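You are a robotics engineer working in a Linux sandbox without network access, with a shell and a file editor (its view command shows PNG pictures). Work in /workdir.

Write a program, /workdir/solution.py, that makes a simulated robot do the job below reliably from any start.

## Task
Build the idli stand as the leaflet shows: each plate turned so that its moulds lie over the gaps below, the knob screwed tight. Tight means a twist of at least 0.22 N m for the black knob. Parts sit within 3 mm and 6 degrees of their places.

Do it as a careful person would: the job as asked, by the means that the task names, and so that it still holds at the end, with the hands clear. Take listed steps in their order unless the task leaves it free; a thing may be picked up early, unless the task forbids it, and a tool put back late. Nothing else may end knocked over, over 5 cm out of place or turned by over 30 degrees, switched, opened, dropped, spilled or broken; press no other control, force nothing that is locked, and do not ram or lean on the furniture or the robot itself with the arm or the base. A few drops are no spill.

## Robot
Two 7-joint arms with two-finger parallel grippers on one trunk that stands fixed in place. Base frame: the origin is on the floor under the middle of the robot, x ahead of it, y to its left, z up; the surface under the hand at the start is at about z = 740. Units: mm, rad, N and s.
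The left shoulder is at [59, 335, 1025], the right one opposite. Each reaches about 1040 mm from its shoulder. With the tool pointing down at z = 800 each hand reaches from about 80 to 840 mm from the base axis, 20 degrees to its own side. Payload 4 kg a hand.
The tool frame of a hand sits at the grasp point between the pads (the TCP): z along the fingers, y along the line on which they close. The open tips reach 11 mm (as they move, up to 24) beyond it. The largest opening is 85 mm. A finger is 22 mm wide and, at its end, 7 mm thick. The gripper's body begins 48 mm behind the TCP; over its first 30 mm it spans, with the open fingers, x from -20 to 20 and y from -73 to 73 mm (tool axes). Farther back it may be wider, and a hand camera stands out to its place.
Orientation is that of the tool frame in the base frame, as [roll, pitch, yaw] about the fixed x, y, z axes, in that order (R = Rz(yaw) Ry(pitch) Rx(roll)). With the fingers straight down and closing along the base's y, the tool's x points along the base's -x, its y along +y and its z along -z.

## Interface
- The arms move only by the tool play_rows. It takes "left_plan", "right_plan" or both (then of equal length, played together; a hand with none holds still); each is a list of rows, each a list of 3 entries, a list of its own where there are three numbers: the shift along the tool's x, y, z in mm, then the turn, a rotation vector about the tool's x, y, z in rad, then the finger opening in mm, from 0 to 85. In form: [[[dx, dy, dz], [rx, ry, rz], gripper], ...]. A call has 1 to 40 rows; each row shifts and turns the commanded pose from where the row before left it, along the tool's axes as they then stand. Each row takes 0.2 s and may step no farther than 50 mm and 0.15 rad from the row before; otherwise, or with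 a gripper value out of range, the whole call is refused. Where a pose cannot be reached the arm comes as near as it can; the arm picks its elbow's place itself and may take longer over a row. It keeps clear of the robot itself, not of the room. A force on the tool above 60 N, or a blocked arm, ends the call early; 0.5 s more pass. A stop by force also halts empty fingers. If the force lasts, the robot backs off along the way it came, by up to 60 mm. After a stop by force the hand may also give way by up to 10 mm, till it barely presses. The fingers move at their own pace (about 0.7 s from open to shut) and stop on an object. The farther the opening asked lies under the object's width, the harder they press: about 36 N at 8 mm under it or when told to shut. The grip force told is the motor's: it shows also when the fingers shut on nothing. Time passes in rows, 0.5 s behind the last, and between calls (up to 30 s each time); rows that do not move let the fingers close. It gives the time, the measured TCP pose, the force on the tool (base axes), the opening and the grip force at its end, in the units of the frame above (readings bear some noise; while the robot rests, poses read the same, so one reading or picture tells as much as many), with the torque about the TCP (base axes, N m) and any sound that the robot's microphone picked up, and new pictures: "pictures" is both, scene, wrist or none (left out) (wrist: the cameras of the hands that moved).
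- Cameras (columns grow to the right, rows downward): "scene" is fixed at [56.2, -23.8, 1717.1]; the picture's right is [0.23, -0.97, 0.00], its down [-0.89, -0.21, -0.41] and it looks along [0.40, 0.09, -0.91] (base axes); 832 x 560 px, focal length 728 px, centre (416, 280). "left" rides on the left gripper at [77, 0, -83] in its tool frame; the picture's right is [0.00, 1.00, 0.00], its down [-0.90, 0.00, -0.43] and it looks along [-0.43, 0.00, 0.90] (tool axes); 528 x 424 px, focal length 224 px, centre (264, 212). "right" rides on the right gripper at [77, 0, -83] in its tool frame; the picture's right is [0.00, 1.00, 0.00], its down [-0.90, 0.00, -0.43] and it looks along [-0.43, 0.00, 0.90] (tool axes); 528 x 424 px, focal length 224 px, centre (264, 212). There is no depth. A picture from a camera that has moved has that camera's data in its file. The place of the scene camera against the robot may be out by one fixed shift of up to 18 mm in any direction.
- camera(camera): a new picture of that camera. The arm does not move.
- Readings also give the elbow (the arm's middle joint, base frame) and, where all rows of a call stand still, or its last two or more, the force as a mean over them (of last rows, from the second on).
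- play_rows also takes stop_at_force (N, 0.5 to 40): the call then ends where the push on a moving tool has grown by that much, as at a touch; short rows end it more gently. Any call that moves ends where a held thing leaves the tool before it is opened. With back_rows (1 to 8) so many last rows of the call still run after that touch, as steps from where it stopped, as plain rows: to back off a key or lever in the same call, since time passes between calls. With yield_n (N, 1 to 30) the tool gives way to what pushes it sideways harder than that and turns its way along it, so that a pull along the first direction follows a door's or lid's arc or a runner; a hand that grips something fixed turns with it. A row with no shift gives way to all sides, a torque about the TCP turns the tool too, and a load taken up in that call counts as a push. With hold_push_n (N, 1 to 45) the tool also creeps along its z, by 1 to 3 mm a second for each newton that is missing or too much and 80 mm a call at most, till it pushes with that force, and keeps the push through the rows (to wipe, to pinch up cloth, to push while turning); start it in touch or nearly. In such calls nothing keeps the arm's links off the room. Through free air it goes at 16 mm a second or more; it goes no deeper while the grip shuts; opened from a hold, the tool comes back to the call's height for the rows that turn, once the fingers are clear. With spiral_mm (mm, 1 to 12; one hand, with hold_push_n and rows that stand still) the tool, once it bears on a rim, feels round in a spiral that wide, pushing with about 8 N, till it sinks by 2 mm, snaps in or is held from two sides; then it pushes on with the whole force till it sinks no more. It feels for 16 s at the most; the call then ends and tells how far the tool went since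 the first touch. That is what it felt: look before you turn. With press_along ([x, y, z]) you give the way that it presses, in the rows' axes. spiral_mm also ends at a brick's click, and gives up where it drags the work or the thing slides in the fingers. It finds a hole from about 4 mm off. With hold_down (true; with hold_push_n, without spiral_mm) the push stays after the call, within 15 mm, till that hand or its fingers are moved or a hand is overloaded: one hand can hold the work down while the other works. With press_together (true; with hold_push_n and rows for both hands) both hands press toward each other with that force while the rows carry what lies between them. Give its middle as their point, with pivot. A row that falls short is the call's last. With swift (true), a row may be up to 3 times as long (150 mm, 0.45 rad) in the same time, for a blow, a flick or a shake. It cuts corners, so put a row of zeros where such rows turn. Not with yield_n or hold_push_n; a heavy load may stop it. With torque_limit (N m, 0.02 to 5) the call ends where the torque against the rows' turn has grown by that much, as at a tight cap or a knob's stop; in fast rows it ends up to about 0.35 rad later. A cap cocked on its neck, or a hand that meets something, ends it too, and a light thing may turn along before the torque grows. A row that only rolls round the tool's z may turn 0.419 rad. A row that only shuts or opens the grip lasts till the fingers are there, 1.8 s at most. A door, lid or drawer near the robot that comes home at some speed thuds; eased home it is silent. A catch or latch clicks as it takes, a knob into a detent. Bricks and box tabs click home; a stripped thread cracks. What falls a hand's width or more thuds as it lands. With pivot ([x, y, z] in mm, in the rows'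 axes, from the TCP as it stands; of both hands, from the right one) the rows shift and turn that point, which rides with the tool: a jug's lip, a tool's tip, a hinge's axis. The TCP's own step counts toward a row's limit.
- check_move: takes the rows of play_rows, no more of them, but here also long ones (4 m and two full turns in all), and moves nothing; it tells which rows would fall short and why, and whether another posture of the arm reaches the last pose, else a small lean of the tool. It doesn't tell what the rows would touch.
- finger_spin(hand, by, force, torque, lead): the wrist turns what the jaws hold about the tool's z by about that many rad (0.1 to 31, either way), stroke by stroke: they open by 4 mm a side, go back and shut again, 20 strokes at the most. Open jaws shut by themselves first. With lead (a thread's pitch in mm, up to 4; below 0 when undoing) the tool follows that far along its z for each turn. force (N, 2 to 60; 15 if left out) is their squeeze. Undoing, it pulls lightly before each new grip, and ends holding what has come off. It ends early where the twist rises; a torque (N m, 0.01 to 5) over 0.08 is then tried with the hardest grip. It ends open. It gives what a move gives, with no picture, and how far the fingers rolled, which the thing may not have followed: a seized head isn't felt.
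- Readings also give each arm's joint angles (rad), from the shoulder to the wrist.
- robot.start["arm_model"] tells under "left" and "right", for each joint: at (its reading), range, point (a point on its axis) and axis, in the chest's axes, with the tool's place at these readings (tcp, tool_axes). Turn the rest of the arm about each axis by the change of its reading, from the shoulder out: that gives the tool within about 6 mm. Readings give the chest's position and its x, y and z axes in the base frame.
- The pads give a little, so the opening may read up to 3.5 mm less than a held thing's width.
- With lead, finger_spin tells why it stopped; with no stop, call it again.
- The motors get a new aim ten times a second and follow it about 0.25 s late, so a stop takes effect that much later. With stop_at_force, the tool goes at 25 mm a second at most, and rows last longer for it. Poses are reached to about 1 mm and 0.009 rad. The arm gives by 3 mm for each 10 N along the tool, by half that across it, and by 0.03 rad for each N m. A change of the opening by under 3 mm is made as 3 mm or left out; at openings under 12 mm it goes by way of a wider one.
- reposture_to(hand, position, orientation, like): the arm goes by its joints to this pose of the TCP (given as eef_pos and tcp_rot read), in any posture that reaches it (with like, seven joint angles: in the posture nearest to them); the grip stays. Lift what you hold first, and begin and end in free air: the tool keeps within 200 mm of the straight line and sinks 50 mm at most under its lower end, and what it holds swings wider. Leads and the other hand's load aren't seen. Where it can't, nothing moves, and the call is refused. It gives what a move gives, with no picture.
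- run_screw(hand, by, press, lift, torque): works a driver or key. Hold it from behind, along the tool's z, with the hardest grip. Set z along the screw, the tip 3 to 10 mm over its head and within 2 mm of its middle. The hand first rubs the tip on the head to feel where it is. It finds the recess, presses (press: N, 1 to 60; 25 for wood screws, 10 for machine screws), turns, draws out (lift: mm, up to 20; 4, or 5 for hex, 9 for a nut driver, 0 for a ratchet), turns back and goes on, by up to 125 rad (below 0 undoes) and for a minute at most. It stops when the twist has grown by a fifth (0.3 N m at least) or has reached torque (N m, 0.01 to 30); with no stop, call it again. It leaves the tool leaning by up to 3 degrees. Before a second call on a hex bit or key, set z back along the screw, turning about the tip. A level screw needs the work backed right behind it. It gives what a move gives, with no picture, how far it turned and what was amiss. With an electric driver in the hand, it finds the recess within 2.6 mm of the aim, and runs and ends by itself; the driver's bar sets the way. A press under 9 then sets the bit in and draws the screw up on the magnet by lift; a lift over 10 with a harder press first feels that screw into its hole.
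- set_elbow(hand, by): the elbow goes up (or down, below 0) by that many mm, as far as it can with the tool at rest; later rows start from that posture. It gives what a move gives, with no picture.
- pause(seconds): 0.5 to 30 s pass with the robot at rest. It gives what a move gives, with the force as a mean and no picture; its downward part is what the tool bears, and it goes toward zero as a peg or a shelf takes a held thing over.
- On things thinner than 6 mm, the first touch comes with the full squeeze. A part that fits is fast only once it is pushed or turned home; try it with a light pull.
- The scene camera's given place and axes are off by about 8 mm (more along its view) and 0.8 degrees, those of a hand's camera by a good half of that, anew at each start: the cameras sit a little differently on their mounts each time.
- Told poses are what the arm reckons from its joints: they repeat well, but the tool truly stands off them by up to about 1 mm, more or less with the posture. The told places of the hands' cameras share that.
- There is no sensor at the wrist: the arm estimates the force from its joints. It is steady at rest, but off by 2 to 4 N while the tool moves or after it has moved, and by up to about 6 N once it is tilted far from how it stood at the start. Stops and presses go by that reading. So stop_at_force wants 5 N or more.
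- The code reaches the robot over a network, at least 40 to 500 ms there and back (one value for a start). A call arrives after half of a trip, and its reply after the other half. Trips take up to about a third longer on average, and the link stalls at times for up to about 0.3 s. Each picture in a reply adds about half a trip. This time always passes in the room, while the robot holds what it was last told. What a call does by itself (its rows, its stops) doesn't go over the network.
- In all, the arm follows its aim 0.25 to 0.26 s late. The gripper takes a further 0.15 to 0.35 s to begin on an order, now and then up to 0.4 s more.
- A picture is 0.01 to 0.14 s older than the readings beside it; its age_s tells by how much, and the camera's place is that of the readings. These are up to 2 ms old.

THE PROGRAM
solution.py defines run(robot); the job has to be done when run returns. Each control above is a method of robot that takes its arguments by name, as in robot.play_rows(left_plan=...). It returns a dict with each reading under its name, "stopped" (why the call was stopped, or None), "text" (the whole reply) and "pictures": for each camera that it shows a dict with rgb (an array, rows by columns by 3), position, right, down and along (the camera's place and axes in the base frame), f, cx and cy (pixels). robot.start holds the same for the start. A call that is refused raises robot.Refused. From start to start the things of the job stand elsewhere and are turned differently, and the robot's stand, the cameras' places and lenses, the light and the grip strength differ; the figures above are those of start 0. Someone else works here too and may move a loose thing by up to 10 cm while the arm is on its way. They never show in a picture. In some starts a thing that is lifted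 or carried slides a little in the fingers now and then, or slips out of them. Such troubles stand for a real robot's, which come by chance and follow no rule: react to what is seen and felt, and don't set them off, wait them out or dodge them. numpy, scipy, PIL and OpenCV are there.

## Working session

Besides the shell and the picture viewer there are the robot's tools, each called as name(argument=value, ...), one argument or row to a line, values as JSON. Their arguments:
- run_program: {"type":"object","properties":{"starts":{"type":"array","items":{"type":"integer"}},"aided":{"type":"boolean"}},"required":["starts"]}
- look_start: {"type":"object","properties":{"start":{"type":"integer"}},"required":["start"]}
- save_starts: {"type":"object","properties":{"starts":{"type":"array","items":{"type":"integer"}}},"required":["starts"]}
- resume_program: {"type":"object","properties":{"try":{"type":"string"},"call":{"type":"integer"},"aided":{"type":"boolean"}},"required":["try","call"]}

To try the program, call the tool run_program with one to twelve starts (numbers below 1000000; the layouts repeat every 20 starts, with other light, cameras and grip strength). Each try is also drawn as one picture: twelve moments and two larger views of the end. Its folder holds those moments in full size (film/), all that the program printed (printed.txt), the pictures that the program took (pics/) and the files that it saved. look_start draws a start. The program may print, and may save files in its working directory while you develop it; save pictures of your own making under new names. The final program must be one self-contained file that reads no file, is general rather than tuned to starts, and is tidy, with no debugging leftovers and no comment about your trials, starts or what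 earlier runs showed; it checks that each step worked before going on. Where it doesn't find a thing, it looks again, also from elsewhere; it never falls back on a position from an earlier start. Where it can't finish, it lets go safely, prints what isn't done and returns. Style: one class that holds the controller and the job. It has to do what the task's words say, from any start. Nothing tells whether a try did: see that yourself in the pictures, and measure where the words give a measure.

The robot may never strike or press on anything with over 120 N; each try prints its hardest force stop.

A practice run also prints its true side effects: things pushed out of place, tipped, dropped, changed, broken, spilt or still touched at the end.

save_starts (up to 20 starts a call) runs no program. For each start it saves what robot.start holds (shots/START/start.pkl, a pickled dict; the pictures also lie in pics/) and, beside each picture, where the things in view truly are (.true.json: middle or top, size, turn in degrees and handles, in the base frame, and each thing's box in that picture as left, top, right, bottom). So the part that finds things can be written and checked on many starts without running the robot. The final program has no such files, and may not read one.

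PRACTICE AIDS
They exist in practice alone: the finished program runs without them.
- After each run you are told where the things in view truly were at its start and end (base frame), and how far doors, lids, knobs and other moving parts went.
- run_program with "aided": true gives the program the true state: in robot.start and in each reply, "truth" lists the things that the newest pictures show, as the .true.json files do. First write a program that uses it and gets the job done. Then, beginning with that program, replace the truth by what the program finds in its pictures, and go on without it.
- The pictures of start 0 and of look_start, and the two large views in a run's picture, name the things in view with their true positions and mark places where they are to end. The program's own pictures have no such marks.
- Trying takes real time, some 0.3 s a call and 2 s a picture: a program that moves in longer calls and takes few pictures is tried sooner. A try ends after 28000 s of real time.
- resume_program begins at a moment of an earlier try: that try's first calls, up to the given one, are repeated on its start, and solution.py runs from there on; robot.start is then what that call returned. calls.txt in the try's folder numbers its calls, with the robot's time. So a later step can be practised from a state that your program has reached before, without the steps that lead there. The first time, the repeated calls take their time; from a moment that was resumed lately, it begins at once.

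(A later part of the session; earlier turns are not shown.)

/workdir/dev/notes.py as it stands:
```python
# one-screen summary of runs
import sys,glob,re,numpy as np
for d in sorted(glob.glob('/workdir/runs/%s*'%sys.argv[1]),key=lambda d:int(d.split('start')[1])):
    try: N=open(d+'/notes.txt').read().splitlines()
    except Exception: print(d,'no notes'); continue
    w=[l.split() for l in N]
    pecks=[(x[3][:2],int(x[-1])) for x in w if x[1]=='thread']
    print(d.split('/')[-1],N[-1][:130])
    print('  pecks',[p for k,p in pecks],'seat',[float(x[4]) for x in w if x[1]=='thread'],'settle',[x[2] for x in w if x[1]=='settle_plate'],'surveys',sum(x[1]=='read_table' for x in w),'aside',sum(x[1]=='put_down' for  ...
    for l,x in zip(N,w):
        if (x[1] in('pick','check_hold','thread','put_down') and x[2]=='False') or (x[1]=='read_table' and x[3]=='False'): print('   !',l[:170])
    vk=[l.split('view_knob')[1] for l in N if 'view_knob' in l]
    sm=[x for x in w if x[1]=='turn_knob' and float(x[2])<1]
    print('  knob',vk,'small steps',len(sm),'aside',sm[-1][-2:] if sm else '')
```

```bash
cd /workdir/dev; ls; ls /workdir; python notes.py 027 | head -150
```

```text
M0.pkl
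a.py
a.txt
b.py
b.txt
c1.py
c2.py
c3.py
c4.py
c5.py
c6.py
d1.py
d2.py
e0.npy
f1.py
f2.py
final.py
g1.py
g2.py
g3.py
h1.py
h2.py
h3.py
h4.py
hold_012_start10.pkl
hold_012_start11.pkl
hold_012_start13.pkl
hold_012_start14.pkl
hold_012_start15.pkl
hold_012_start16.pkl
hold_012_start17.pkl
hold_012_start6.pkl
hold_012_start8.pkl
hold_012_start9.pkl
k1.py
k2.py
k3.py
k4.py
k5.py
kin.py
lg.py
lib0.py
loc_012_start10.pkl
loc_012_start11.pkl
loc_012_start13.pkl
loc_012_start14.pkl
loc_012_start15.pkl
loc_012_start16.pkl
loc_012_start17.pkl
loc_012_start6.pkl
loc_012_start8.pkl
loc_012_start9.pkl
ly.py
m.py
m0.npy
mk.sh
notes.py
o.png
o1.png
o2.png
old
p_const.py
p_dbg.py
p_geo.py
p_head.py
p_job.py
p_motion.py
p_vis.py
rp.py
s1.py
s2.py
s3.py
s3a.txt
s3b.txt
s4.py
s5.py
sc0.png
sc1.png
sc2.png
sc3.png
sc4.png
sim.py
sim2.py
sl.py
so.py
t1.py
t2.py
t3.py
tr.py
u.py
v.py
x_drop.py
x_fall.py
x_rod.py
x_tw.py
__pycache__
dev
pics
runs
shots
solution.py
start0
027_start40 686 The idli stand is built and its knob is tight, at about 0.41 N m.
  pecks [0, 0, 0, 0, 0, 0, 0, 0, 0, 0] seat [-1.0, -1.0, -0.4, -0.6, -0.7, -0.3, 0.9, -1.1, -0.1, -0.2] settle ['0.0', '0.6', '1.0', '0.9'] surveys 2 aside 0
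  knob [' 6.0 [507.0, -11.0] -10.0', ' -0.5 [507.0, -9.0] -37.0'] small steps 140 aside ['[0.6,', '0.4]']
027_start41 615 The idli stand is built and its knob is tight, at about 0.46 N m.
  pecks [0, 0, 2, 0, 0, 0, 0, 0, 0, 3] seat [-0.3, -0.9, -1.1, -0.9, -1.0, 0.1, 0.8, -0.4, -0.4, -0.9] settle ['0.0', '0.9', '1.2', '0.7'] surveys 2 aside 2
  knob [' 6.0 [414.0, -4.0] 14.0', ' 0.5 [416.0, -3.0] 10.0'] small steps 36 aside ['[-1.2,', '0.2]']
027_start42 576 The idli stand is built and its knob is tight, at about 0.46 N m.
  pecks [0, 0, 0, 0, 0, 0, 0, 0, 0, 0] seat [-0.6, -0.7, -1.1, -0.4, -1.0, -0.6, -1.1, -0.6, -0.3, -0.1] settle ['0.0', '1.0', '1.1', '1.0'] surveys 2 aside 1
  knob [' 6.5 [507.0, -44.0] 15.0', ' -0.0 [507.0, -43.0] 11.0'] small steps 35 aside ['[-0.1,', '0.3]']
027_start43 728 The idli stand is built and its knob is tight, at about 0.42 N m.
  pecks [6, 0, 0, 0, 0, 0, 0, 0, 0, 0] seat [-1.7, -0.3, -0.8, -1.0, -0.7, -1.0, 0.1, -1.1, -0.5, -0.4] settle ['0.0', '1.0', '1.0', '1.2'] surveys 2 aside 1
  knob [' 5.0 [475.0, 96.0] -9.0', ' -1.5 [474.0, 92.0] -64.0'] small steps 140 aside ['[0.6,', '0.8]']
027_start44 648 The idli stand is built and its knob is tight, at about 0.46 N m.
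  pecks [0, 0, 0, 0, 0, 0, 5, 0, 0, 6] seat [-0.6, -0.5, -1.0, 1.5, -1.0, -0.7, -2.0, -0.8, -1.6, -0.4] settle ['0.0', '0.5', '0.9', '0.9'] surveys 2 aside 1
  knob [' 5.0 [437.0, 20.0] -54.0', ' -1.0 [437.0, 20.0] -66.0'] small steps 39 aside ['[0.3,', '0.4]']
027_start45 686 The idli stand is built and its knob is tight, at about 0.43 N m.
  pecks [0, 0, 0, 0, 0, 0, 0, 0, 0, 0] seat [-1.0, -0.8, -0.4, -0.2, -0.7, -0.6, -0.7, -0.3, -0.5, -0.1] settle ['0.0', '0.9', '1.3', '1.2'] surveys 2 aside 0
  knob [' 6.5 [555.0, 24.0] -8.0', ' -1.5 [552.0, 26.0] -130.0'] small steps 140 aside ['[1.7,', '-0.0]']
027_start46 572 The idli stand is built and its knob is tight, at about 0.45 N m.
  pecks [0, 0, 0, 0, 0, 0, 0, 0, 0, 0] seat [-0.6, -0.4, -0.1, -0.0, -1.0, -1.5, -0.3, -1.1, -1.1, -1.4] settle ['0.0', '0.6', '1.2', '1.1'] surveys 3 aside 0
   ! 128 pick False plate left [556.0, 291.0] 0.61 [0.91, 0.61] 1.2 30.0 
  knob [' 4.0 [536.0, 109.0] -99.0', ' -2.0 [536.0, 109.0] -103.0'] small steps 37 aside ['[-0.1,', '0.2]']
027_start49 690 The idli stand is built and its knob is tight, at about 0.43 N m.
  pecks [0, 0, 0, 1, 0, 0, 0, 0, 0, 0] seat [-0.3, -0.5, -0.4, 0.1, -0.2, -0.4, -1.7, -1.5, -0.7, -0.4] settle ['0.0', '0.8', '0.8', '0.9'] surveys 2 aside 0
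  knob [' 5.0 [475.0, 29.0] -55.0', ' 0.5 [476.0, 28.0] -127.0'] small steps 140 aside ['[-1.1,', '-0.3]']
027_start50 624 The idli stand is built and its knob is tight, at about 0.51 N m.
  pecks [0, 0, 0, 0, 0, 0, 0, 1, 0, 0] seat [-1.0, -0.9, -0.9, -0.6, -0.9, -0.8, 0.5, 0.0, -0.4, -0.9] settle ['0.0', '0.9', '0.8', '0.8'] surveys 3 aside 2
   ! 416 pick False knob right [295.0, 15.0] 0.0 [-0.09, 0.0] -0.0 30.0 
  knob [' 5.5 [459.0, 101.0] -76.0', ' -0.5 [462.0, 101.0] -88.0'] small steps 36 aside ['[-1.3,', '0.5]']
027_start52 607 The idli stand is built and its knob is tight, at about 0.46 N m.
  pecks [0, 0, 0, 0, 0, 0, 0, 0, 0, 1] seat [-0.6, -0.1, -0.8, -0.4, -0.9, -0.8, -0.8, 0.1, 1.5, 0.1] settle ['0.0', '1.3', '0.7', '0.8'] surveys 2 aside 0
  knob [' 6.0 [392.0, -118.0] -44.0', ' -1.5 [390.0, -116.0] -47.0'] small steps 63 aside ['[0.2,', '-0.9]']
027_start53 740 The idli stand is built and its knob is tight, at about 0.44 N m.
  pecks [0, 0, 0, 0, 2, 0, 0, 0, 0, 0] seat [-1.1, -0.1, -0.8, -0.8, -1.1, -0.5, -0.8, -0.1, -0.5, 0.0] settle ['0.0', '1.2', '1.0', '1.3'] surveys 4 aside 0
   ! 32 read_table False False [445.0, 26.0] {'plate': [[345.0, -184.0], [548.0, -190.0], [538.0, 189.0]], 'knob': [[346.0, -39.0]], 'washer': [[593.0, -35.0]], 'sleeve': [[47
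   ! 108 read_table False False [441.0, 23.0] {'plate': [[340.0, -187.0], [543.0, -193.0], [540.0, 188.0]], 'knob': [[342.0, -41.0]], 'washer': [[590.0, -38.0]], 'sleeve': [[4
  knob [' 6.0 [440.0, 23.0] 26.0', ' -1.0 [440.0, 24.0] -45.0'] small steps 140 aside ['[-1.2,', '1.3]']
027_start57 694 The idli stand is built and its knob is tight, at about 0.41 N m.
  pecks [0, 0, 0, 0, 0, 0, 0, 0, 0, 0] seat [-0.6, -0.5, -0.4, -0.4, -0.4, 0.1, -0.4, 0.3, -0.9, -0.1] settle ['0.0', '0.6', '1.1', '1.2'] surveys 2 aside 1
  knob [' 5.5 [613.0, -66.0] -9.0', ' -1.0 [608.0, -67.0] -18.0'] small steps 140 aside ['[1.6,', '0.7]']
```

```bash
cd /workdir/dev; cat p_head.py p_const.py p_geo.py
```

```text
"""Build the idli stand: four times a spacer sleeve and a plate, then the washer and the knob.

Lengths are in mm, angles in rad.  A hand pose is [x, y, z, yaw, lean]: the TCP, the turn about the
vertical, and how far the hand leans over to its camera's side.  Parts that go far down the rod are
held with a leaning hand, so that the rod passes beside the palm and nothing has to be let fall.
"""
from contextlib import suppress
from types import SimpleNamespace

import cv2
import numpy as np
from scipy import ndimage
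from scipy.optimize import least_squares
from scipy.spatial.transform import Rotation

HANDS = ("left", "right")
SIDE = {"left": 1.0, "right": -1.0}

STEPS = ("sleeve", "plate") * 4 + ("washer", "knob")
ROD = 167.0  # the rod's tip over the table
STACK = 143.0  # the uppermost plate's rim over the table
PLATE_TURN = np.radians(46)  # from plate to plate; tightening the knob drags each back by a degree or two
THREAD = 6.0  # the turns, and the mm, that the knob runs from where its thread bites to its seat
TIGHT = 0.22  # the least twist of the knob, in N m
FIRM = 0.45  # the twist that is aimed at
READINGS = 6  # twist readings are noisy: so many are averaged
KNOB_STEP = np.pi / 28  # the knob's turn from one twist reading to the next
STROKES = ((0.0, np.pi), (-0.3, np.pi / 2), (-0.5, np.pi / 2))  # the hand's lean and turn at the knob
TRIES = 8
SURVEYS = 25

TRAVEL = 232.0  # the TCP's height over the table on the way from place to place
OPEN_BY = 16.0
PARKED = np.array([360.0, 480.0, 1080.0, 1.2, 0.0])  # this and the yaws below: for the left hand
LEANS = (0.0, 0.35, 0.5, 0.61)
RIGHTING_LEANS = (0.7, -0.87)  # a quarter turn from either is a lean that keeps the hand off the table
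GRASP_YAWS = np.arange(-1.0, 2.7, 0.26)
PLACE_YAWS = np.array([0.0, 0.6, 1.2, 1.8])
SURVEY_SPOTS = (((370, 170, 0), (560, 170, 0)), ((470, 320, 0.6), (320, 60, 0), (600, 60, 0)))  # x, y, yaw
CALIBRATION_VIEWS = ((0.7, 0.0, 190), (0.6, -0.15, 110), (1.3, 0.45, 110), (2.0, 0.5, 130), (2.7, 0.05, 100),
                     (1.6, 0.25, 180))  # yaw, lean, height
PECKS = 18  # places tried round the rod, in a spiral, where a part does not slide on

# ---------------------------------------------------------------------------------- hand and arm

PAD_HALF = 11.0
EASY_POSTURE = np.array([-0.14, 0.52, -0.75, 1.39, 0.35, 1.37, 2.53])


def wrap(angle, period=2 * np.pi):
    return (angle + period / 2) % period - period / 2


def heading(angle):
    return np.stack([np.cos(angle), np.sin(angle), np.zeros_like(angle)], -1)


def tool_axes(yaw, lean):
    """The tool's axes, as columns, for one or many poses."""
    yaw, lean = np.broadcast_arrays(np.asarray(yaw, float), np.asarray(lean, float))
    ahead, up = heading(yaw), np.array([0.0, 0.0, 1.0])
    cos, sin = np.cos(lean)[..., None], np.sin(lean)[..., None]
    return np.stack([-ahead * cos - up * sin, heading(yaw + np.pi / 2), ahead * sin - up * cos], -1)


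def tip_reach(opening):
    """How far the fingertips stand beyond the TCP; they swing on links 57 mm long."""
    return np.sqrt(57.0 ** 2 - (opening / 2 - 5.5) ** 2) - 32.5


def pose_for(point, in_hand, yaw, lean):
    """The pose that puts the tool's point in_hand on a point of the room."""
    return np.r_[point - tool_axes(yaw, lean) @ in_hand, yaw, lean]


def raised(pose, by):
    return pose + np.array([0, 0, by, 0, 0])


def hand_boxes(opening):
    """Boxes round the hand, as lowest and highest corner in the tool frame."""
    tip, inner = tip_reach(opening), opening / 2
    boxes = [[(-20, -45, -104), (20, 45, -48)], [(-38, -40, -140), (38, 40, -104)],
             [(-48, -48, -330), (48, 48, -140)], [(40, -46, -200), (82, 46, -135)],
             [(-55, -20, -120), (-27, 20, -82)], [(60, -16, -118), (99, 16, -79)]]
    for half, outer, back, front in ((PAD_HALF, inner + 13, tip - 40, tip),
                                     (19, inner + 26, tip - 52, tip - 36), (19, 72, -83, tip - 52)):
        boxes += [[(-half, inner, back), (half, outer, front)], [(-half, -outer, back), (half, -inner, front)]]
    return np.array(boxes, float)


def clearance(pose, opening, points):
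    """The least distance from the hand to any of the points, up to 30."""
    local = (points - pose[:3]) @ tool_axes(pose[3], pose[4])
    local = local[(np.abs(local - [22, 0, -150]) < [107, 102, 210]).all(1), None]
    boxes = hand_boxes(opening)
    outside = np.maximum(np.maximum(boxes[:, 0] - local, local - boxes[:, 1]), 0)
    return np.sqrt((outside ** 2).sum(-1).min(initial=900))


def ring(centre, radius, count):
    return np.asarray(centre, float) + radius * heading(np.arange(count) * 2 * np.pi / count)


def column(xy, radius, bottom, top):
    """Points all over the side of an upright cylinder."""
    count = int(np.clip(radius, 8, 64))
    return np.vstack([ring([xy[0], xy[1], z], radius, count) for z in np.arange(top, bottom - 1e-6, -8.0)])


def arm_chain(model, angles):
    """For rows of joint angles: the TCP, the tool's axes, and each joint's place and axis."""
    turn, shift = np.tile(np.eye(3), (len(angles), 1, 1)), np.zeros((len(angles), 3))
    places, axes = [], []
    for point, axis, change in zip(model.point, model.axis, (angles - model.at).T):
        places.append(turn @ point + shift)
        axes.append(turn @ axis)
        cross = np.cross(np.eye(3), axis)
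        turn = turn @ (np.eye(3) + np.sin(change)[:, None, None] * cross
                       + (1 - np.cos(change))[:, None, None] * (cross @ cross))
        shift = places[-1] - turn @ point
    return turn @ model.tcp + shift, turn @ model.tool, np.stack(places, 1), np.stack(axes, 1)


def arm_follow(model, angles, paths, other_arm):
    """Follow many paths of poses as the arm would, with the least joint motion.

    Returns the last joint angles and each path's strain: 0 is easy, 1 or more is not to be tried.
    """
    angles = np.tile(angles, (len(paths), 1))
    strain = np.zeros(len(paths))
    for start, end in zip(paths.swapaxes(0, 1)[:-1], paths.swapaxes(0, 1)[1:]):
        steps = int(np.abs((end - start) / [30, 30, 30, 0.12, 0.08]).max()) + 1
        for share in np.linspace(0, 1, steps + 1)[1:]:
            pose = start + share * (end - start)
            goal = tool_axes(pose[:, 3], pose[:, 4])
            for _ in range(3):
                tcp, tool, places, axes = arm_chain(model, angles)
                miss = np.c_[(pose[:, :3] - tcp) / 300, np.cross(tool, goal, axis=1).sum(2) / 2]
                jac = np.concatenate([np.cross(axes, tcp[:, None] - places) / 300, axes], 2)
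                gram = jac.swapaxes(1, 2) @ jac
                angles = angles + (jac @ np.linalg.solve(gram + 1e-4 * np.eye(6), miss[..., None]))[..., 0]
            room = np.minimum(angles - model.range[:, 0], model.range[:, 1] - angles).min(1)
            agility = np.sqrt(np.abs(np.linalg.eigvalsh(gram)[:, 0]))
            apart = np.linalg.norm(arm_points(tcp, places)[:, :, None] - other_arm, axis=-1).min((1, 2))
            strain = np.max([strain, (0.45 - room) / 0.38, (0.3 - agility) / 0.26, (240 - apart) / 90,
                             (1200 - places[:, 3, 2]) / 180, np.linalg.norm(miss, axis=1) / 0.02], axis=0)
    return angles, strain


def arm_points(tcp, places):
    """Points along the arm from the shoulder to the TCP."""
    joints = np.stack([places[:, 1], places[:, 3], places[:, 5], tcp], 1)
    return np.concatenate([joints[:, :-1] * (1 - s) + joints[:, 1:] * s for s in (0.25, 0.5, 0.75, 1)], 1)
```

```bash
cd /workdir/dev; cat p_vis.py
```

```text
# ----------------------------------------------------------------------------------------- parts

LIGHT, TINT = 0, 1
LOWER, FACE, UPPER, FLANK = -1, 0, 1, 2


def arc(radius, height, channel, sign, count, side=FACE, centre=(0, 0, 0), lobe=0.0):
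    """A level circle on a part, as rows: point, outward way, channel, sign of the outward slope, side."""
    angles = np.arange(count) * 2 * np.pi / count
    points = centre + heading(angles) * (radius + lobe * np.cos(8 * angles))[:, None] + [0, 0, height]
    return np.c_[points, heading(angles), np.tile([channel, sign, side], (count, 1))]


def drum(radius, bottom, top, channel, sign, count, lobe=0.0):
    """The rows that make up a cylinder's silhouette, from whichever side it is seen."""
    flanks = [arc(radius, height, channel, sign, 32, FLANK) for height in np.arange(bottom + 3, top - 2, 2.0)]
    return np.vstack([arc(radius, top, channel, sign, count, UPPER, lobe=lobe),
                      arc(radius, bottom, channel, sign, count, LOWER, lobe=lobe), *flanks])


def plate_outline():
    quarters = np.arange(4) * np.pi / 2
    moulds = [arc(28.2, 14.3, LIGHT, 0, 40, centre=45.8 * heading(turn)) for turn in quarters]
    holes = [arc(2.0, 14.3, LIGHT, 0, 8, centre=radius * heading(turn + np.pi / 4 + aside))
             for turn in quarters for radius, aside in ((59.8, 0), (68.8, -0.11), (68.8, 0.11))]
    return np.vstack([arc(79.5, 17.5, TINT, -1, 120), *moulds, *holes])


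# top: the level of the face seen from above; period: the turn that leaves it alike; width: where it is
# gripped; tips: the fingertips' height in that grip; under: the level that it rests on when on the rod;
# falls: the ways it may lie after a fall, as its tilt and its underside's height; match: how well its
# outline must fit a picture to tell it from other things.
PARTS = {
    "foot": SimpleNamespace(radius=60, height=12, top=5, period=0, falls=(), match=0.67,
                            outline=arc(60, 5, TINT, -1, 120)),
    "plate": SimpleNamespace(radius=80, height=24.6, top=17, period=np.pi / 2, width=22, tips=14, under=12.4,
                             falls=((0.08, 4), (0.18, 9), (0.3, 15), (0.43, 22), (0.57, 32), (0.72, 42), (0.88, 53)),
                             match=0.75, outline=plate_outline()),
    "sleeve": SimpleNamespace(radius=9, height=22, top=22, period=0, width=18, tips=4, under=0,
                              falls=((np.pi / 2, 9),), match=0.7,
                              outline=np.vstack([arc(4.7, 22, LIGHT, 1, 48), drum(9, 0, 22, LIGHT, 0, 32),
                                                 drum(9, 0, 22, TINT, -1, 32)])),
    "washer": SimpleNamespace(radius=13, height=5, top=4, period=0, width=26, tips=-1.5, under=0, falls=(), match=0.7,
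                              outline=np.vstack([arc(5.2, 5, TINT, 1, 24), drum(13, 0, 5, TINT, -1, 48)])),
    "knob": SimpleNamespace(radius=17, height=31, top=28, period=np.pi / 4, width=34, tips=12, under=0, falls=(),
                            match=0.8, outline=drum(16.2, 17, 30, LIGHT, 1, 64, lobe=0.8)),
}

# ---------------------------------------------------------------------------------------- vision

FINGER_ROW = 248
MAP_STEP = 1.5
MAP = np.stack(np.meshgrid(np.arange(130, 900, MAP_STEP), np.arange(-600, 600, MAP_STEP), indexing="ij"), -1)
RESTING = (5, 5, 0, 0.2, 0, 0)  # how far a place may give in a fit: x, y, z, yaw, along and across its tilt
LEVEL = (5, 5, 2, 0.2, 0, 0)
LYING = (5, 5, 0, 0, 0, 0.2)
LOOSE = (5, 5, 5, 0.2, 0.1, 0.1)


def make_view(picture):
    """A picture with its camera and with the slopes of its brightness and of its tint."""
    rgb = picture["rgb"].astype(np.float32)
    light = cv2.GaussianBlur(rgb @ np.float32([0.5, 0.35, 0.15]), (0, 0), 0.7) / 3.0
    tint = cv2.GaussianBlur(rgb @ np.float32([0.7, -1.0, 0.3]), (0, 0), 1.2)
    return SimpleNamespace(rgb=rgb, slopes=np.dstack([*np.gradient(light)[::-1], *np.gradient(tint)[::-1]]),
                           position=np.array(picture["position"], float), f=picture["f"],
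                           axes=np.column_stack([picture["right"], picture["down"], picture["along"]]),
                           centre=np.array([picture["cx"], picture["cy"]]) - 0.5)


def remounted(view, mount):
    """The view with its camera shifted and turned by the mount's error."""
    return SimpleNamespace(**{**vars(view), "position": view.position + view.axes @ mount[:3],
                              "axes": view.axes @ Rotation.from_rotvec(mount[3:]).as_matrix()})


def project(view, points):
    local = (points - view.position) @ view.axes
    return view.centre + view.f * local[..., :2] / np.maximum(local[..., 2:], 1.0)


def sample(image, pixels):
    if not pixels.size:
        return np.zeros(pixels.shape[:2] + image.shape[2:])
    return cv2.remap(image, pixels.astype(np.float32), None, cv2.INTER_CUBIC)


def placed(points, place):
    """Points of a part in the room.  Its place is [x, y, z of its underside, yaw, tilt about x, about y]."""
    turn = Rotation.from_rotvec([place[4], place[5], 0]) * Rotation.from_rotvec([0, 0, place[3]])
    return points @ turn.as_matrix().T + place[:3]


def place_from(origin, turn):
    """The place of a part whose axes are the columns of a matrix."""
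    about = np.cross([0, 0, 1], turn[:, 2])
    tilt = about * np.arccos(min(turn[2, 2], 1)) / max(np.linalg.norm(about), 1e-9)
    upright = Rotation.from_rotvec(-tilt).as_matrix() @ turn
    return np.r_[origin, np.arctan2(upright[1, 0], upright[0, 0]), tilt[:2]]


def axis_of(place):
    return placed([0, 0, 1], place) - place[:3]


def askew(place):
    return np.linalg.norm(place[4:]) > 0.05


def outline_in(view, kind, place):
    """The rows of a part's outline that a view should show, and their outward ways in the picture."""
    rows = PARTS[kind].outline
    points, side = placed(rows[:, :3], place), rows[:, 8]
    outward, axis = placed(rows[:, 3:6], place) - place[:3], axis_of(place)
    sight, pixels = points - view.position, project(view, points)
    along = np.where(side[:, None] == FLANK, axis, np.cross(axis, outward))
    ways = (project(view, points + 0.1 * along) - pixels)[:, ::-1] * [-1, 1]
    ways *= np.sign((ways * (project(view, points + outward) - pixels)).sum(1, keepdims=True))
    facing = (outward * sight).sum(1) / np.linalg.norm(np.cross(sight, axis), axis=1)
    inside = (np.abs(pixels - view.centre) < view.centre - 3).all(1)
    ring_shown = np.where(side == FACE, 1, side * facing) * (sight @ axis) < 0
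    shown = np.where(side == FLANK, np.abs(facing) < 0.1, ring_shown)
    shown &= inside & (inside.mean() > 0.25)
    return rows[shown], ways[shown] / np.maximum(np.linalg.norm(ways[shown], axis=1, keepdims=True), 1e-9)


def edge_slopes(view, rows, ways, pixels):
    """The slope across the outline, and the whole slope, at several pixels for each of its rows."""
    slopes = sample(view.slopes, pixels)
    slopes = np.where(rows[:, 6:7] == LIGHT, slopes[..., :2], slopes[..., 2:])
    across = (slopes * ways).sum(-1)
    return np.where(rows[:, 7] == 0, np.abs(across), across * rows[:, 7]), np.linalg.norm(slopes, axis=-1)


def outline_match(view, kind, place, shifts=np.zeros((1, 3))):
    """How well the picture's edges follow the outline, up to 1, for each shift of the place."""
    rows, ways = outline_in(view, kind, place)
    if not len(rows):
        return np.zeros(len(shifts))
    across, whole = edge_slopes(view, rows, ways, project(view, placed(rows[:, :3], place) + shifts[:, None]))
    agreed = across * np.abs(across) / (whole ** 2 + 1)
    return np.where(rows[:, 7] == 0, 1.5 * agreed - 0.5 * whole ** 2 / (whole ** 2 + 1), agreed).mean(1)


def nearest_edges(view, kind, place, reach):
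    """For the outline's points: the strongest edge across it within so many pixels."""
    rows, ways = outline_in(view, kind, place)
    steps = np.linspace(-reach, reach, 41)
    pixels = project(view, placed(rows[:, :3], place)) + steps[:, None, None] * ways
    across, whole = edge_slopes(view, rows, ways, pixels)
    best = across.argmax(0), np.arange(len(rows))
    good = (best[0] % 40 > 0) & (across[best] > np.maximum(0.7, 0.8 * whole[best]))
    return rows[good, :3], ways[good], pixels[best][good]


def edge_misses(view, edges, place):
    points, ways, pixels = edges
    return ((project(view, placed(points, place)) - pixels) * ways).sum(1)


def refine(views, kind, place, slack):
    """Fit a place to the edges near its outline, as far as the slack lets it give."""
    start, moves = place, np.diag(slack)[np.asarray(slack) > 0]
    way = np.arctan2(place[5], place[4])
    moves[:, 4:] = moves[:, 4:] @ heading(way + np.array([0, np.pi / 2]))[:, :2]
    step = np.zeros(len(moves))
    for pixels in (2.5, 2.0, 1.5):
        edges = [nearest_edges(view, kind, place, pixels) for view in views]
        step = least_squares(lambda x: np.concatenate([0.4 * x] + [edge_misses(view, found, start + x @ moves)
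                                                                   for view, found in zip(views, edges)]),
                             step, loss="soft_l1", f_scale=0.3).x
        place = start + step @ moves
    return place


def grid(reach, step):
    steps = np.linspace(-reach, reach, 2 * int(min(reach / step, 40)) + 1)
    return np.stack(np.meshgrid(steps, steps, 0), -1).reshape(-1, 3)


def locate(view, kind, guess, reach, slack=RESTING, sure=0.4):
    """Look for a part's outline within reach of a guessed place.  Gives its place, or None."""
    part, place = PARTS[kind], np.array(guess, float)
    for span in (reach, 3.0):
        shifts = grid(span, 0.75)
        place[:3] += shifts[outline_match(view, kind, place, shifts).argmax()]
        if part.period:
            turned = place + np.outer(np.linspace(-0.5, 0.5, 61) * part.period, np.eye(6)[3])
            place = max(turned, key=lambda option: outline_match(view, kind, option)[0])
    if outline_match(view, kind, place)[0] <= 0:
        return None
    place = refine([view], kind, place, slack)
    return place if outline_match(view, kind, place)[0] >= sure else None


def drop_of(view, kind, place):
    """How far under a place the view shows the part, or None if it does not show it."""
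    drops = np.arange(-8, 12, 0.5)
    match = outline_match(view, kind, place, np.outer(drops, [0, 0, -1]))
    return drops[match.argmax()] if match.max() > 0.22 else None


def on_level(view, point, level):
    """Where the view's ray through a point crosses a height."""
    return view.position + (point - view.position) * (level - view.position[2]) / (point[2] - view.position[2])


def locate_fallen(view, kind, point, table):
    """The places in which a tilted part may lie, about where the view shows a point."""
    part, slack, tried = PARTS[kind], LOOSE if kind == "plate" else LYING, []
    shifts = grid(0.3 * part.radius + 4, 0.02 * part.radius + 0.7)
    for tilt, height in part.falls:
        for way in np.linspace(0, 2 * np.pi, int(6 + 18 * tilt), endpoint=False):
            place = np.r_[0, 0, table + height, 0, tilt * heading(way)[:2]]
            middle = placed([0, 0, 0.6 * part.height], place)
            place[:3] += on_level(view, point, middle[2]) - middle
            match = outline_match(view, kind, place, shifts)
            tried.append((-match.max(), place + np.r_[shifts[match.argmax()], 0, 0, 0]))
    places = [place for _, place in sorted(tried, key=lambda entry: entry[0])[:6]]
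    for sure in (0.2, 0.4):
        places = [locate(view, kind, place, 4, slack, sure) for place in places if place is not None]
    return places


def fit_mount(views, places):
    """The mount's error and the plate's place that explain several views of one plate, and the pixel error."""
    edges = [nearest_edges(view, "plate", near, 1.5) for view, near in zip(views, places)]
    x = np.r_[np.zeros(6), places[0][:4]]

    def misses(x):
        seen = [edge_misses(remounted(view, x[:6]), found, np.r_[x[6:], 0, 0]) for view, found in zip(views, edges)]
        return np.concatenate([*seen, x[:6] * [0.1, 0.1, 0.1, 50, 50, 50]])

    fit = least_squares(misses, x, x_scale="jac", loss="soft_l1", f_scale=0.3)
    return fit.x[:6], np.r_[fit.x[6:], 0, 0], np.median(np.abs(fit.fun))


def from_above(view, level):
    """The view laid onto the map at a height: how unlike the green table it is, its log brightness, where it holds."""
    logs = np.log(cv2.GaussianBlur(view.rgb, (0, 0), 0.6) + 8)
    green = logs @ np.float32([-0.7, 1.0, -0.3])
    foreign = (np.percentile(green[:FINGER_ROW], 65) - green) / 0.14
    pixels = project(view, np.dstack([MAP, np.full(MAP.shape[:2], level)]))
    shown = (pixels > 1).all(-1) & (pixels < [green.shape[1] - 2, FINGER_ROW]).all(-1)
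    return sample(foreign, pixels), sample(logs[..., 1], pixels), shown


def ring_mean(image, inner, outer):
    steps = np.arange(-(outer // MAP_STEP), outer // MAP_STEP + 1) * MAP_STEP
    radius = np.hypot(*np.meshgrid(steps, steps))
    kernel = ((radius >= inner) & (radius <= outer)).astype(np.float32)
    return cv2.filter2D(image.astype(np.float32), -1, kernel / kernel.sum())


def likeness(view, kind, table, upright):
    """A map of how much each spot looks like such a part lying on the table, up to 1."""
    part = PARTS[kind]
    foreign, light, shown = from_above(view, table + part.top)
    red, radius = foreign > 2.5, part.radius
    solid = np.clip(foreign, 0, 1) * (red == (kind == "washer"))
    around = radius + 4, radius + 11
    score = (np.minimum(ring_mean(solid, radius * 0.5, radius * 0.7), ring_mean(solid, radius * 0.72, radius * 0.93))
             - ring_mean(np.clip(2 * foreign - 0.3, 0, 1), *around))
    if kind == "sleeve" and upright:
        score = np.minimum(score + 0.2, 2.5 * (ring_mean(light, 5.5, 8) - ring_mean(light, 0, 2.5)))
    if kind == "knob":
        score = np.minimum(score, 4 * (ring_mean(light, *around) - ring_mean(light, 0, radius)))
    return score * (ring_mean(shown, *around) > 0.9)


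def likely_spots(views, kind, table, known, upright):
    """Views, and points in them that look like such a part and are on no known one; the likeliest first."""
    part, level, spots = PARTS[kind], table + PARTS[kind].top, []
    for view in views:
        score = likeness(view, kind, table, upright)
        for other, place in known:
            middle = on_level(view, placed([0, 0, PARTS[other].top], place), level)
            score[np.linalg.norm(MAP - middle[:2], axis=-1) < PARTS[other].radius + 5 - 0.6 * part.radius] = 0
        while score.max() > (0.45 if upright else 0.2):
            spot = MAP.reshape(-1, 2)[score.argmax()]
            spots.append((score.max(), view, np.r_[spot, level]))
            score[np.linalg.norm(MAP - spot, axis=-1) < 1.5 * part.radius] = 0
    return [spot[1:] for spot in sorted(spots, key=lambda spot: -spot[0])]


def add_best(found, kind, rated, least):
    """Add the best rated places to those found, but no part twice."""
    for rating, place in sorted(rated, key=lambda entry: -entry[0]):
        apart = all(np.linalg.norm((place - other)[:2]) > 0.6 * PARTS[kind].radius + 12 for other in found)
        if rating > least and apart:
            found.append(place)


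def upright_parts(views, kind, table, known, most):
    """Places at which one of the views shows such a part standing on the table, each with its match."""
    seen = [(view, locate(view, kind, np.r_[point[:2], table, 0, 0, 0], 5))
            for view, point in likely_spots(views, kind, table, known, True)[:most]]
    return [(outline_match(view, kind, place)[0], place) for view, place in seen if place is not None]


def find_parts(views, kind, table, count, known, thorough):
    """The places of up to so many parts of a kind on the table, apart from the known kinds and places.

    A thorough search also finds parts that are tilted or not clearly seen, if the views agree on them.
    """
    found = [place for other, place in known if other == kind]
    first = len(found)
    seen = upright_parts(views, kind, table, known, 30)
    add_best(found, kind, seen, PARTS[kind].match)
    if thorough and len(found) < first + count:
        places = [place for _, place in seen]
        for view, point in likely_spots(views, kind, table, known + [(kind, place) for place in found], False)[:12]:
            places += [place for place in locate_fallen(view, kind, point, table) if place is not None]
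        agreed = [np.mean([outline_match(view, kind, place, grid(2, 1)).max() for view in views]) for place in places]
        add_best(found, kind, zip(agreed, places), 0.33)
    return found[first:first + count]


def rough_mount(views, table):
    """The mount's error along a camera's view, judged by the size in which it shows the plates."""
    def match(mount):
        seen = upright_parts([remounted(view, mount) for view in views], "plate", table, [], 3)
        return max([0.7] + [rating for rating, _ in seen])

    return max(np.outer(sorted(np.arange(-28, 29, 4), key=abs), np.eye(6)[2]), key=match)


def map_table(views, table, known):
    """How far each spot is from all that is not bare table, and points on the things that are not known.

    These are taken to rise steeply from their edges, as a leaflet does.
    """
    maps = [from_above(view, table + 10) for view in views]
    bare = np.any([shown & (cv2.blur(foreign, (3, 3)) < 0.4) for foreign, _, shown in maps], axis=0)
    other = np.maximum.accumulate(bare, axis=0) & ~bare
    for place, radius in known:
        other &= np.linalg.norm(MAP - place[:2], axis=-1) > radius + 25
    inside = MAP_STEP * ndimage.distance_transform_edt(ndimage.binary_opening(other, iterations=2))
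    tops = np.dstack([MAP, table + np.minimum(45 + 2.7 * inside, 270)])
    return MAP_STEP * ndimage.distance_transform_edt(bare), tops[::8, ::8][inside[::8, ::8] > 0]
```

```bash
cd /workdir/dev; sed -n 1,330p p_job.py
```

```text
def holding_point(kind, lean):
    """Where the middle of a held part's underside lies in the tool frame."""
    part, side = PARTS[kind], np.sign(lean)
    lowest_corner = np.array([PAD_HALF * side, 0, tip_reach(part.width)])
    return lowest_corner + tool_axes(0, lean).T @ [(2.0 if kind == "washer" else 4.0) * side, 0, -part.tips]


def fitting_yaw(kind, place, yaw):
    """The yaw nearest to the given one at which the pads lie flat on the part."""
    if askew(place):
        axis = axis_of(place)
        off, allowed = wrap(np.arctan2(axis[1], axis[0]) - yaw, np.pi), 0.04 / np.hypot(axis[0], axis[1])
        return yaw + off - np.clip(off, -allowed, allowed)
    if PARTS[kind].period:
        return yaw + wrap(place[3] + PARTS[kind].period / 2 - np.pi / 8 - yaw, np.pi / 4)
    return yaw


def grasp_pose(kind, place, yaw, lean, table):
    """The pose in which a part is gripped, such that the hand has this lean once the part is upright."""
    axis = axis_of(place)
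    pitch = lean + np.arctan2(-axis @ heading(yaw), axis[2])
    pose = pose_for(place[:3], holding_point(kind, lean), yaw, pitch)
    if askew(place):
        under = tip_reach(PARTS[kind].width) * np.cos(pitch) + PAD_HALF * abs(np.sin(pitch))
        pose[2] = max(pose[2], table + under + 1)
    return pose


class IdliStand:
    """The controller and the job."""

    def __init__(self, robot):
        self.robot = robot
        self.state = robot.start
        self.models = {hand: self.arm_model(hand) for hand in HANDS}
        self.opening = {hand: 85.0 for hand in HANDS}
        self.aim = {hand: np.zeros(5) for hand in HANDS}
        self.aim_axes, self.parked_arm = {}, {}
        for hand in HANDS:
            self.adopt_pose(hand)
        self.mount = {hand: np.zeros(6) for hand in HANDS}
        self.working = None  # the hand that is not parked
        self.table = 740.0
        self.loose, self.room, self.clutter = {}, None, None
        self.surveys = 0
        self.to_do = list(STEPS)
        self.top = None  # the place of the foot, later of the uppermost plate
        self.seat = PARTS["foot"].height  # the height over the table that the next part comes to rest on
        self.held = None

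    # ------------------------------------------------------------------------------------ motion

    def arm_model(self, hand):
        told, chest = self.state["arm_model"][hand], np.array(self.state["chest position"])
        axis = np.array(told["axis"])
        return SimpleNamespace(at=np.array(told["at"]), range=np.array(told["range"]),
                               point=np.array(told["point"]) + chest, tcp=np.array(told["tcp"]) + chest,
                               axis=axis / np.linalg.norm(axis, axis=1)[:, None], tool=np.array(told["tool_axes"]).T)

    def measured(self, hand):
        return (np.array(self.state[hand + "_eef_pos"], float),
                Rotation.from_euler("xyz", self.state[hand + "_tcp_rot"]).as_matrix())

    def point_of(self, hand, in_hand):
        tcp, axes = self.measured(hand)
        return tcp + axes @ in_hand

    def joints(self, hand):
        return np.array(self.state[hand + "_joint angles"], float)

    def adopt_pose(self, hand):
        """Take the measured pose for the commanded one."""
        tcp, axes = self.measured(hand)
        yaw = np.arctan2(-axes[0, 1], axes[1, 1])
        yaw = self.aim[hand][3] + wrap(yaw - self.aim[hand][3])
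        self.aim[hand], self.aim_axes[hand] = np.r_[tcp, yaw, np.arctan2(-axes[2, 0], -axes[2, 2])], axes

    def rows_through(self, hand, poses, step):
        """The rows that lead through the poses, and the pose after each row."""
        rows, passed = [], []
        here, axes = self.aim[hand], self.aim_axes[hand]
        for pose in poses:
            start, change = here, pose - here
            count = int(max(np.linalg.norm(change[:3]) / step, np.linalg.norm(change[3:]) / 0.125)) + 1
            for share in np.linspace(0, 1, count + 1)[1:]:
                there = start + share * change
                goal = tool_axes(there[3], there[4])
                rows.append([(axes.T @ (there - here)[:3]).tolist(),
                             Rotation.from_matrix(axes.T @ goal).as_rotvec().tolist(), float(self.opening[hand])])
                passed.append(there)
                here, axes = there, goal
        return rows, passed

    def move(self, hand, *poses, step=40.0, **options):
        """Go through the poses in straight lines.  False if the arm was stopped or fell short."""
        rows, passed = self.rows_through(hand, poses, step)
        for first in range(0, len(rows), 40):
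            self.state = self.robot.play_rows(**{hand + "_plan": rows[first:first + 40]}, **options)
            self.aim[hand] = passed[first:first + 40][-1]
            self.aim_axes[hand] = tool_axes(*self.aim[hand][3:])
            if self.state["stopped"] or "out of reach" in self.state["text"]:
                self.adopt_pose(hand)
                return False
        return True

    def shift_by(self, hand, shift, **options):
        return self.move(hand, self.aim[hand] + np.r_[shift, 0, 0], **options)

    def bring(self, hand, in_hand, point, **options):
        """Bring a point of the tool to a point nearby, and work off what the arm lags."""
        for gain in (1.0, 0.8, 0.6):
            miss = point - self.point_of(hand, in_hand)
            if np.abs(miss).max() < 0.6:
                break
            if not self.shift_by(hand, gain * miss, **options):
                return False
        self.aim[hand] = np.r_[self.measured(hand)[0], self.aim[hand][3:]]
        return True

    def above(self, pose):
        return raised(pose, max(self.table + TRAVEL - pose[2], 0))

    def rise(self, hand):
        """Go straight up till the hand, and what it holds, is above the rod."""
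        short = self.table + TRAVEL - self.aim[hand][2]
        return short < 5 or self.shift_by(hand, [0, 0, short], step=25)

    def travel(self, hand, pose):
        """Go to a pose by way of the free air above the rod."""
        return self.rise(hand) and self.move(hand, self.above(pose), pose)

    def grip(self, hand, opening):
        self.opening[hand] = float(opening)
        self.state = self.robot.play_rows(**{hand + "_plan": [[[0, 0, 0], [0, 0, 0], float(opening)]]})

    def holds(self, hand, kind):
        return -4 < self.state[hand + "_finger_gap"] - PARTS[kind].width < 4

    def park(self, hand):
        """Take the hand out of the way, and give its arm an easy posture there."""
        pose = PARKED * [1, SIDE[hand], 1, SIDE[hand], 1]
        self.rise(hand)
        self.opening[hand] = 85.0
        self.move(hand, pose)
        orientation = Rotation.from_matrix(tool_axes(*pose[3:])).as_euler("xyz")
        with suppress(self.robot.Refused):
            self.state = self.robot.reposture_to(hand=hand, position=pose[:3].tolist(),
                                                 orientation=orientation.tolist(), like=EASY_POSTURE.tolist())
            self.aim[hand] = pose
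            self.adopt_pose(hand)
        tcp, _, places, _ = arm_chain(self.models[hand], self.joints(hand)[None])
        self.parked_arm[hand] = arm_points(tcp, places)[0]
        self.working = None

    def use(self, hand):
        if self.working not in (None, hand):
            self.park(self.working)
        self.working = hand

    def strains(self, hand, paths):
        paths = np.array([[self.aim[hand], *path] for path in paths])
        return arm_follow(self.models[hand], self.joints(hand), paths, self.parked_arm[HANDS[hand == "left"]])[1]

    # ----------------------------------------------------------------------------------- looking

    def look(self, hand):
        self.state = self.robot.pause(seconds=0.5)
        return remounted(make_view(self.robot.camera(camera=hand)["pictures"][hand]), self.mount[hand])

    def top_kind(self):
        return "foot" if self.to_do.count("plate") == STEPS.count("plate") else "plate"

    def see_stand(self, view):
        """Measure where the stand is, by its foot or its uppermost plate."""
        for reach in (8, 120):
            seen = locate(view, self.top_kind(), self.top, reach, LEVEL if self.top_kind() == "plate" else RESTING)
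            if seen is not None:
                self.top = np.r_[seen[:2], self.top[2], seen[3:]]
                return True
        return False

    def read_table(self, views, thorough):
        """Find the stand, the parts that are still to go on, and the other things.  True if none is missing."""
        if self.top_kind() == "foot":
            stands = find_parts(views, "foot", self.table, 1, [], thorough)
            self.top = stands[0] if stands else self.top
        else:
            stands = any(self.see_stand(view) for view in views)
        if self.top is None:
            return False
        known = [(self.top_kind(), self.top - [0, 0, down, 0, 0, 0])
                 for down in np.arange(0, self.top[2] - self.table + 10, 34)]
        for kind in ("plate", "knob", "washer", "sleeve"):
            count = self.to_do.count(kind)
            self.loose[kind] = find_parts(views, kind, self.table, count, known, thorough) if count else []
            known += [(kind, place) for place in self.loose[kind]]
        spots = [(place, PARTS[kind].radius) for kind, place in known]
        self.room, self.clutter = map_table(views, self.table, spots + [(self.top, 120)])
        return stands and all(len(places) == self.to_do.count(kind) for kind, places in self.loose.items())

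    def overview(self, hand, spots):
        """Views of the table from high over the spots."""
        self.use(hand)
        self.opening[hand] = 85.0
        views = []
        for x, y, yaw in spots:
            self.travel(hand, np.array([x, SIDE[hand] * y, self.table + 310, SIDE[hand] * yaw, 0]))
            views.append(self.look(hand))
        return views

    def survey(self):
        """Look over the table with both hands, and from further places if something is missing."""
        self.surveys += 1
        if self.surveys > SURVEYS:
            raise RuntimeError("too many attempts have failed")
        views = []
        for spots, thorough in zip(SURVEY_SPOTS, (False, True)):
            for hand in sorted(HANDS, key=lambda name: name != self.working):
                views += self.overview(hand, spots)
            if self.read_table(views, thorough):
                return
        if self.top is None:
            raise RuntimeError("the foot is nowhere to be seen")
        if self.to_do and not self.loose[self.to_do[0]]:
            raise RuntimeError("the next %s is nowhere to be seen" % self.to_do[0])

    def calibrate(self, hand):
        """Find how the hand's camera sits on its mount, from several views of a plate.  Gives the table's height."""
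        for _ in range(3):
            if not self.loose["plate"]:
                break
            things = self.obstacles()
            tours = [[pose_for(place[:3] + [0, 0, height], [0, 0, 20], SIDE[hand] * yaw, lean)
                      for yaw, lean, height in CALIBRATION_VIEWS] for place in self.loose["plate"]]
            tours = [[pose if clearance(pose, 85, things) > 20 else raised(pose, 100) for pose in tour]
                     for tour in tours]
            best = int(self.strains(hand, tours).argmin())
            self.use(hand)
            self.opening[hand] = 85.0
            self.travel(hand, tours[best][0])
            views, places, guess = [], [], self.loose["plate"][best]
            for pose in tours[best]:
                self.move(hand, pose)
                view = self.look(hand)
                seen = locate(view, "plate", guess, 20, LOOSE)
                if seen is not None:
                    guess = np.r_[guess[:3], seen[3], 0, 0]
                    views.append(view)
                    places.append(seen)
            if len(views) >= len(CALIBRATION_VIEWS) - 1:
                mount, place, error = fit_mount(views, places)
                if error < 0.45:
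                    self.mount[hand] = self.mount[hand] + mount
                    return place[2]
            self.survey()
        raise RuntimeError("the %s camera could not be calibrated" % hand)

    # ---------------------------------------------------------------------------------- planning

    def obstacles(self, but=None, finished=False):
        """Points on all that the hand must not touch, with the stand as it is or as it will be when finished."""
        part = PARTS["plate" if finished else self.top_kind()]
        height = self.table + STACK if finished else self.top[2] + part.top + 1
        points = [self.clutter, column(self.top, 4, self.table, self.table + ROD),
                  column(self.top, part.radius, self.table, height)]
        for kind, places in self.loose.items():
            shape = column([0, 0], PARTS[kind].radius, 0, PARTS[kind].top + 3)
            points += [placed(shape, place) for place in places if place is not but]
        return np.vstack(points)

    def options(self, hand, kind, listed, goals, finished):
        """The ways in which a hand has room to take a part to one of the goals.

        A goal is a point for the part's underside, and the yaw that a plate must have there or None.
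        """
        part, things = PARTS[kind], self.obstacles(listed, finished)
        grips = [(listed, lean) for lean in LEANS]
        if kind == "sleeve" and askew(listed):
            other_end = np.r_[placed([0, 0, part.height], listed), 0, -listed[4:]]
            grips = [(place, lean) for place in (listed, other_end) for lean in RIGHTING_LEANS]

        def room_at(pose):
            return min(clearance(raised(pose, up), part.width + OPEN_BY, things) for up in (0, 35, 80, 140, 200))

        for place, lean in grips:
            end_rooms = {}
            for yaw in np.unique(fitting_yaw(kind, place, SIDE[hand] * GRASP_YAWS).round(6)):
                grasp = grasp_pose(kind, place, yaw, lean, self.table)
                room = room_at(grasp) if -0.95 < grasp[4] < 0.78 else 0
                for index, (point, turned) in enumerate(goals if room > (12 if finished else 3) else []):
                    yaws = SIDE[hand] * PLACE_YAWS
                    if turned is not None:
                        yaws = np.unique((yaws + wrap(yaw + turned - place[3] - yaws, part.period)).round(3))
                    for end_yaw in yaws:
                        end = pose_for(point, holding_point(kind, lean), end_yaw, lean)
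                        if (index, end_yaw) not in end_rooms:
                            end_rooms[index, end_yaw] = room_at(end)
                        if end_rooms[index, end_yaw] > 5:
                            yield SimpleNamespace(hand=hand, kind=kind, listed=listed, place=place, point=point,
                                                  lean=lean, grasp=grasp, end=end, room=room)

    def plan(self, kind, places, goals, finished=False):
        """The easiest way to take one of the parts to one of the goals; None if there is none."""
        best, least = None, np.inf
        for hand in HANDS:
            options = [option for place in places for option in self.options(hand, kind, place, goals, finished)]
            paths = [[self.above(option.grasp), option.grasp, self.above(option.grasp), self.above(option.end),
                      option.end] for option in options]
            for option, strain in zip(options, self.strains(hand, paths) if options else []):
                from_stand = np.linalg.norm((option.place - self.top)[:2]) - PARTS[kind].radius
                cost = (2 * strain ** 2 + 0.5 * abs(option.lean) + 0.05 * abs(option.end[3] - option.grasp[3])
                        + 2.5 / option.room + 0.1 * (hand != self.working) + min(from_stand, 130) / 40)
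                if strain < 1 and cost < least:
                    best, least = option, cost
        return best

    def hemmed_in(self, kind, place):
        """Whether a small part would be hard to take beside the finished stack of plates."""
        over_rod = np.r_[self.top[:2], self.table + ROD], None
        return (kind != "plate" and np.linalg.norm((place - self.top)[:2]) < 170
                and self.plan(kind, [place], [over_rod], finished=True) is None)

    def seat_for(self, kind):
        """The goal on the rod for the next part."""
        level = self.table + self.seat - PARTS[kind].under + (THREAD if kind == "knob" else 0)
        turned = self.top[3] + PLATE_TURN if kind == self.top_kind() else None
        return np.r_[self.top[:2], level], turned
```

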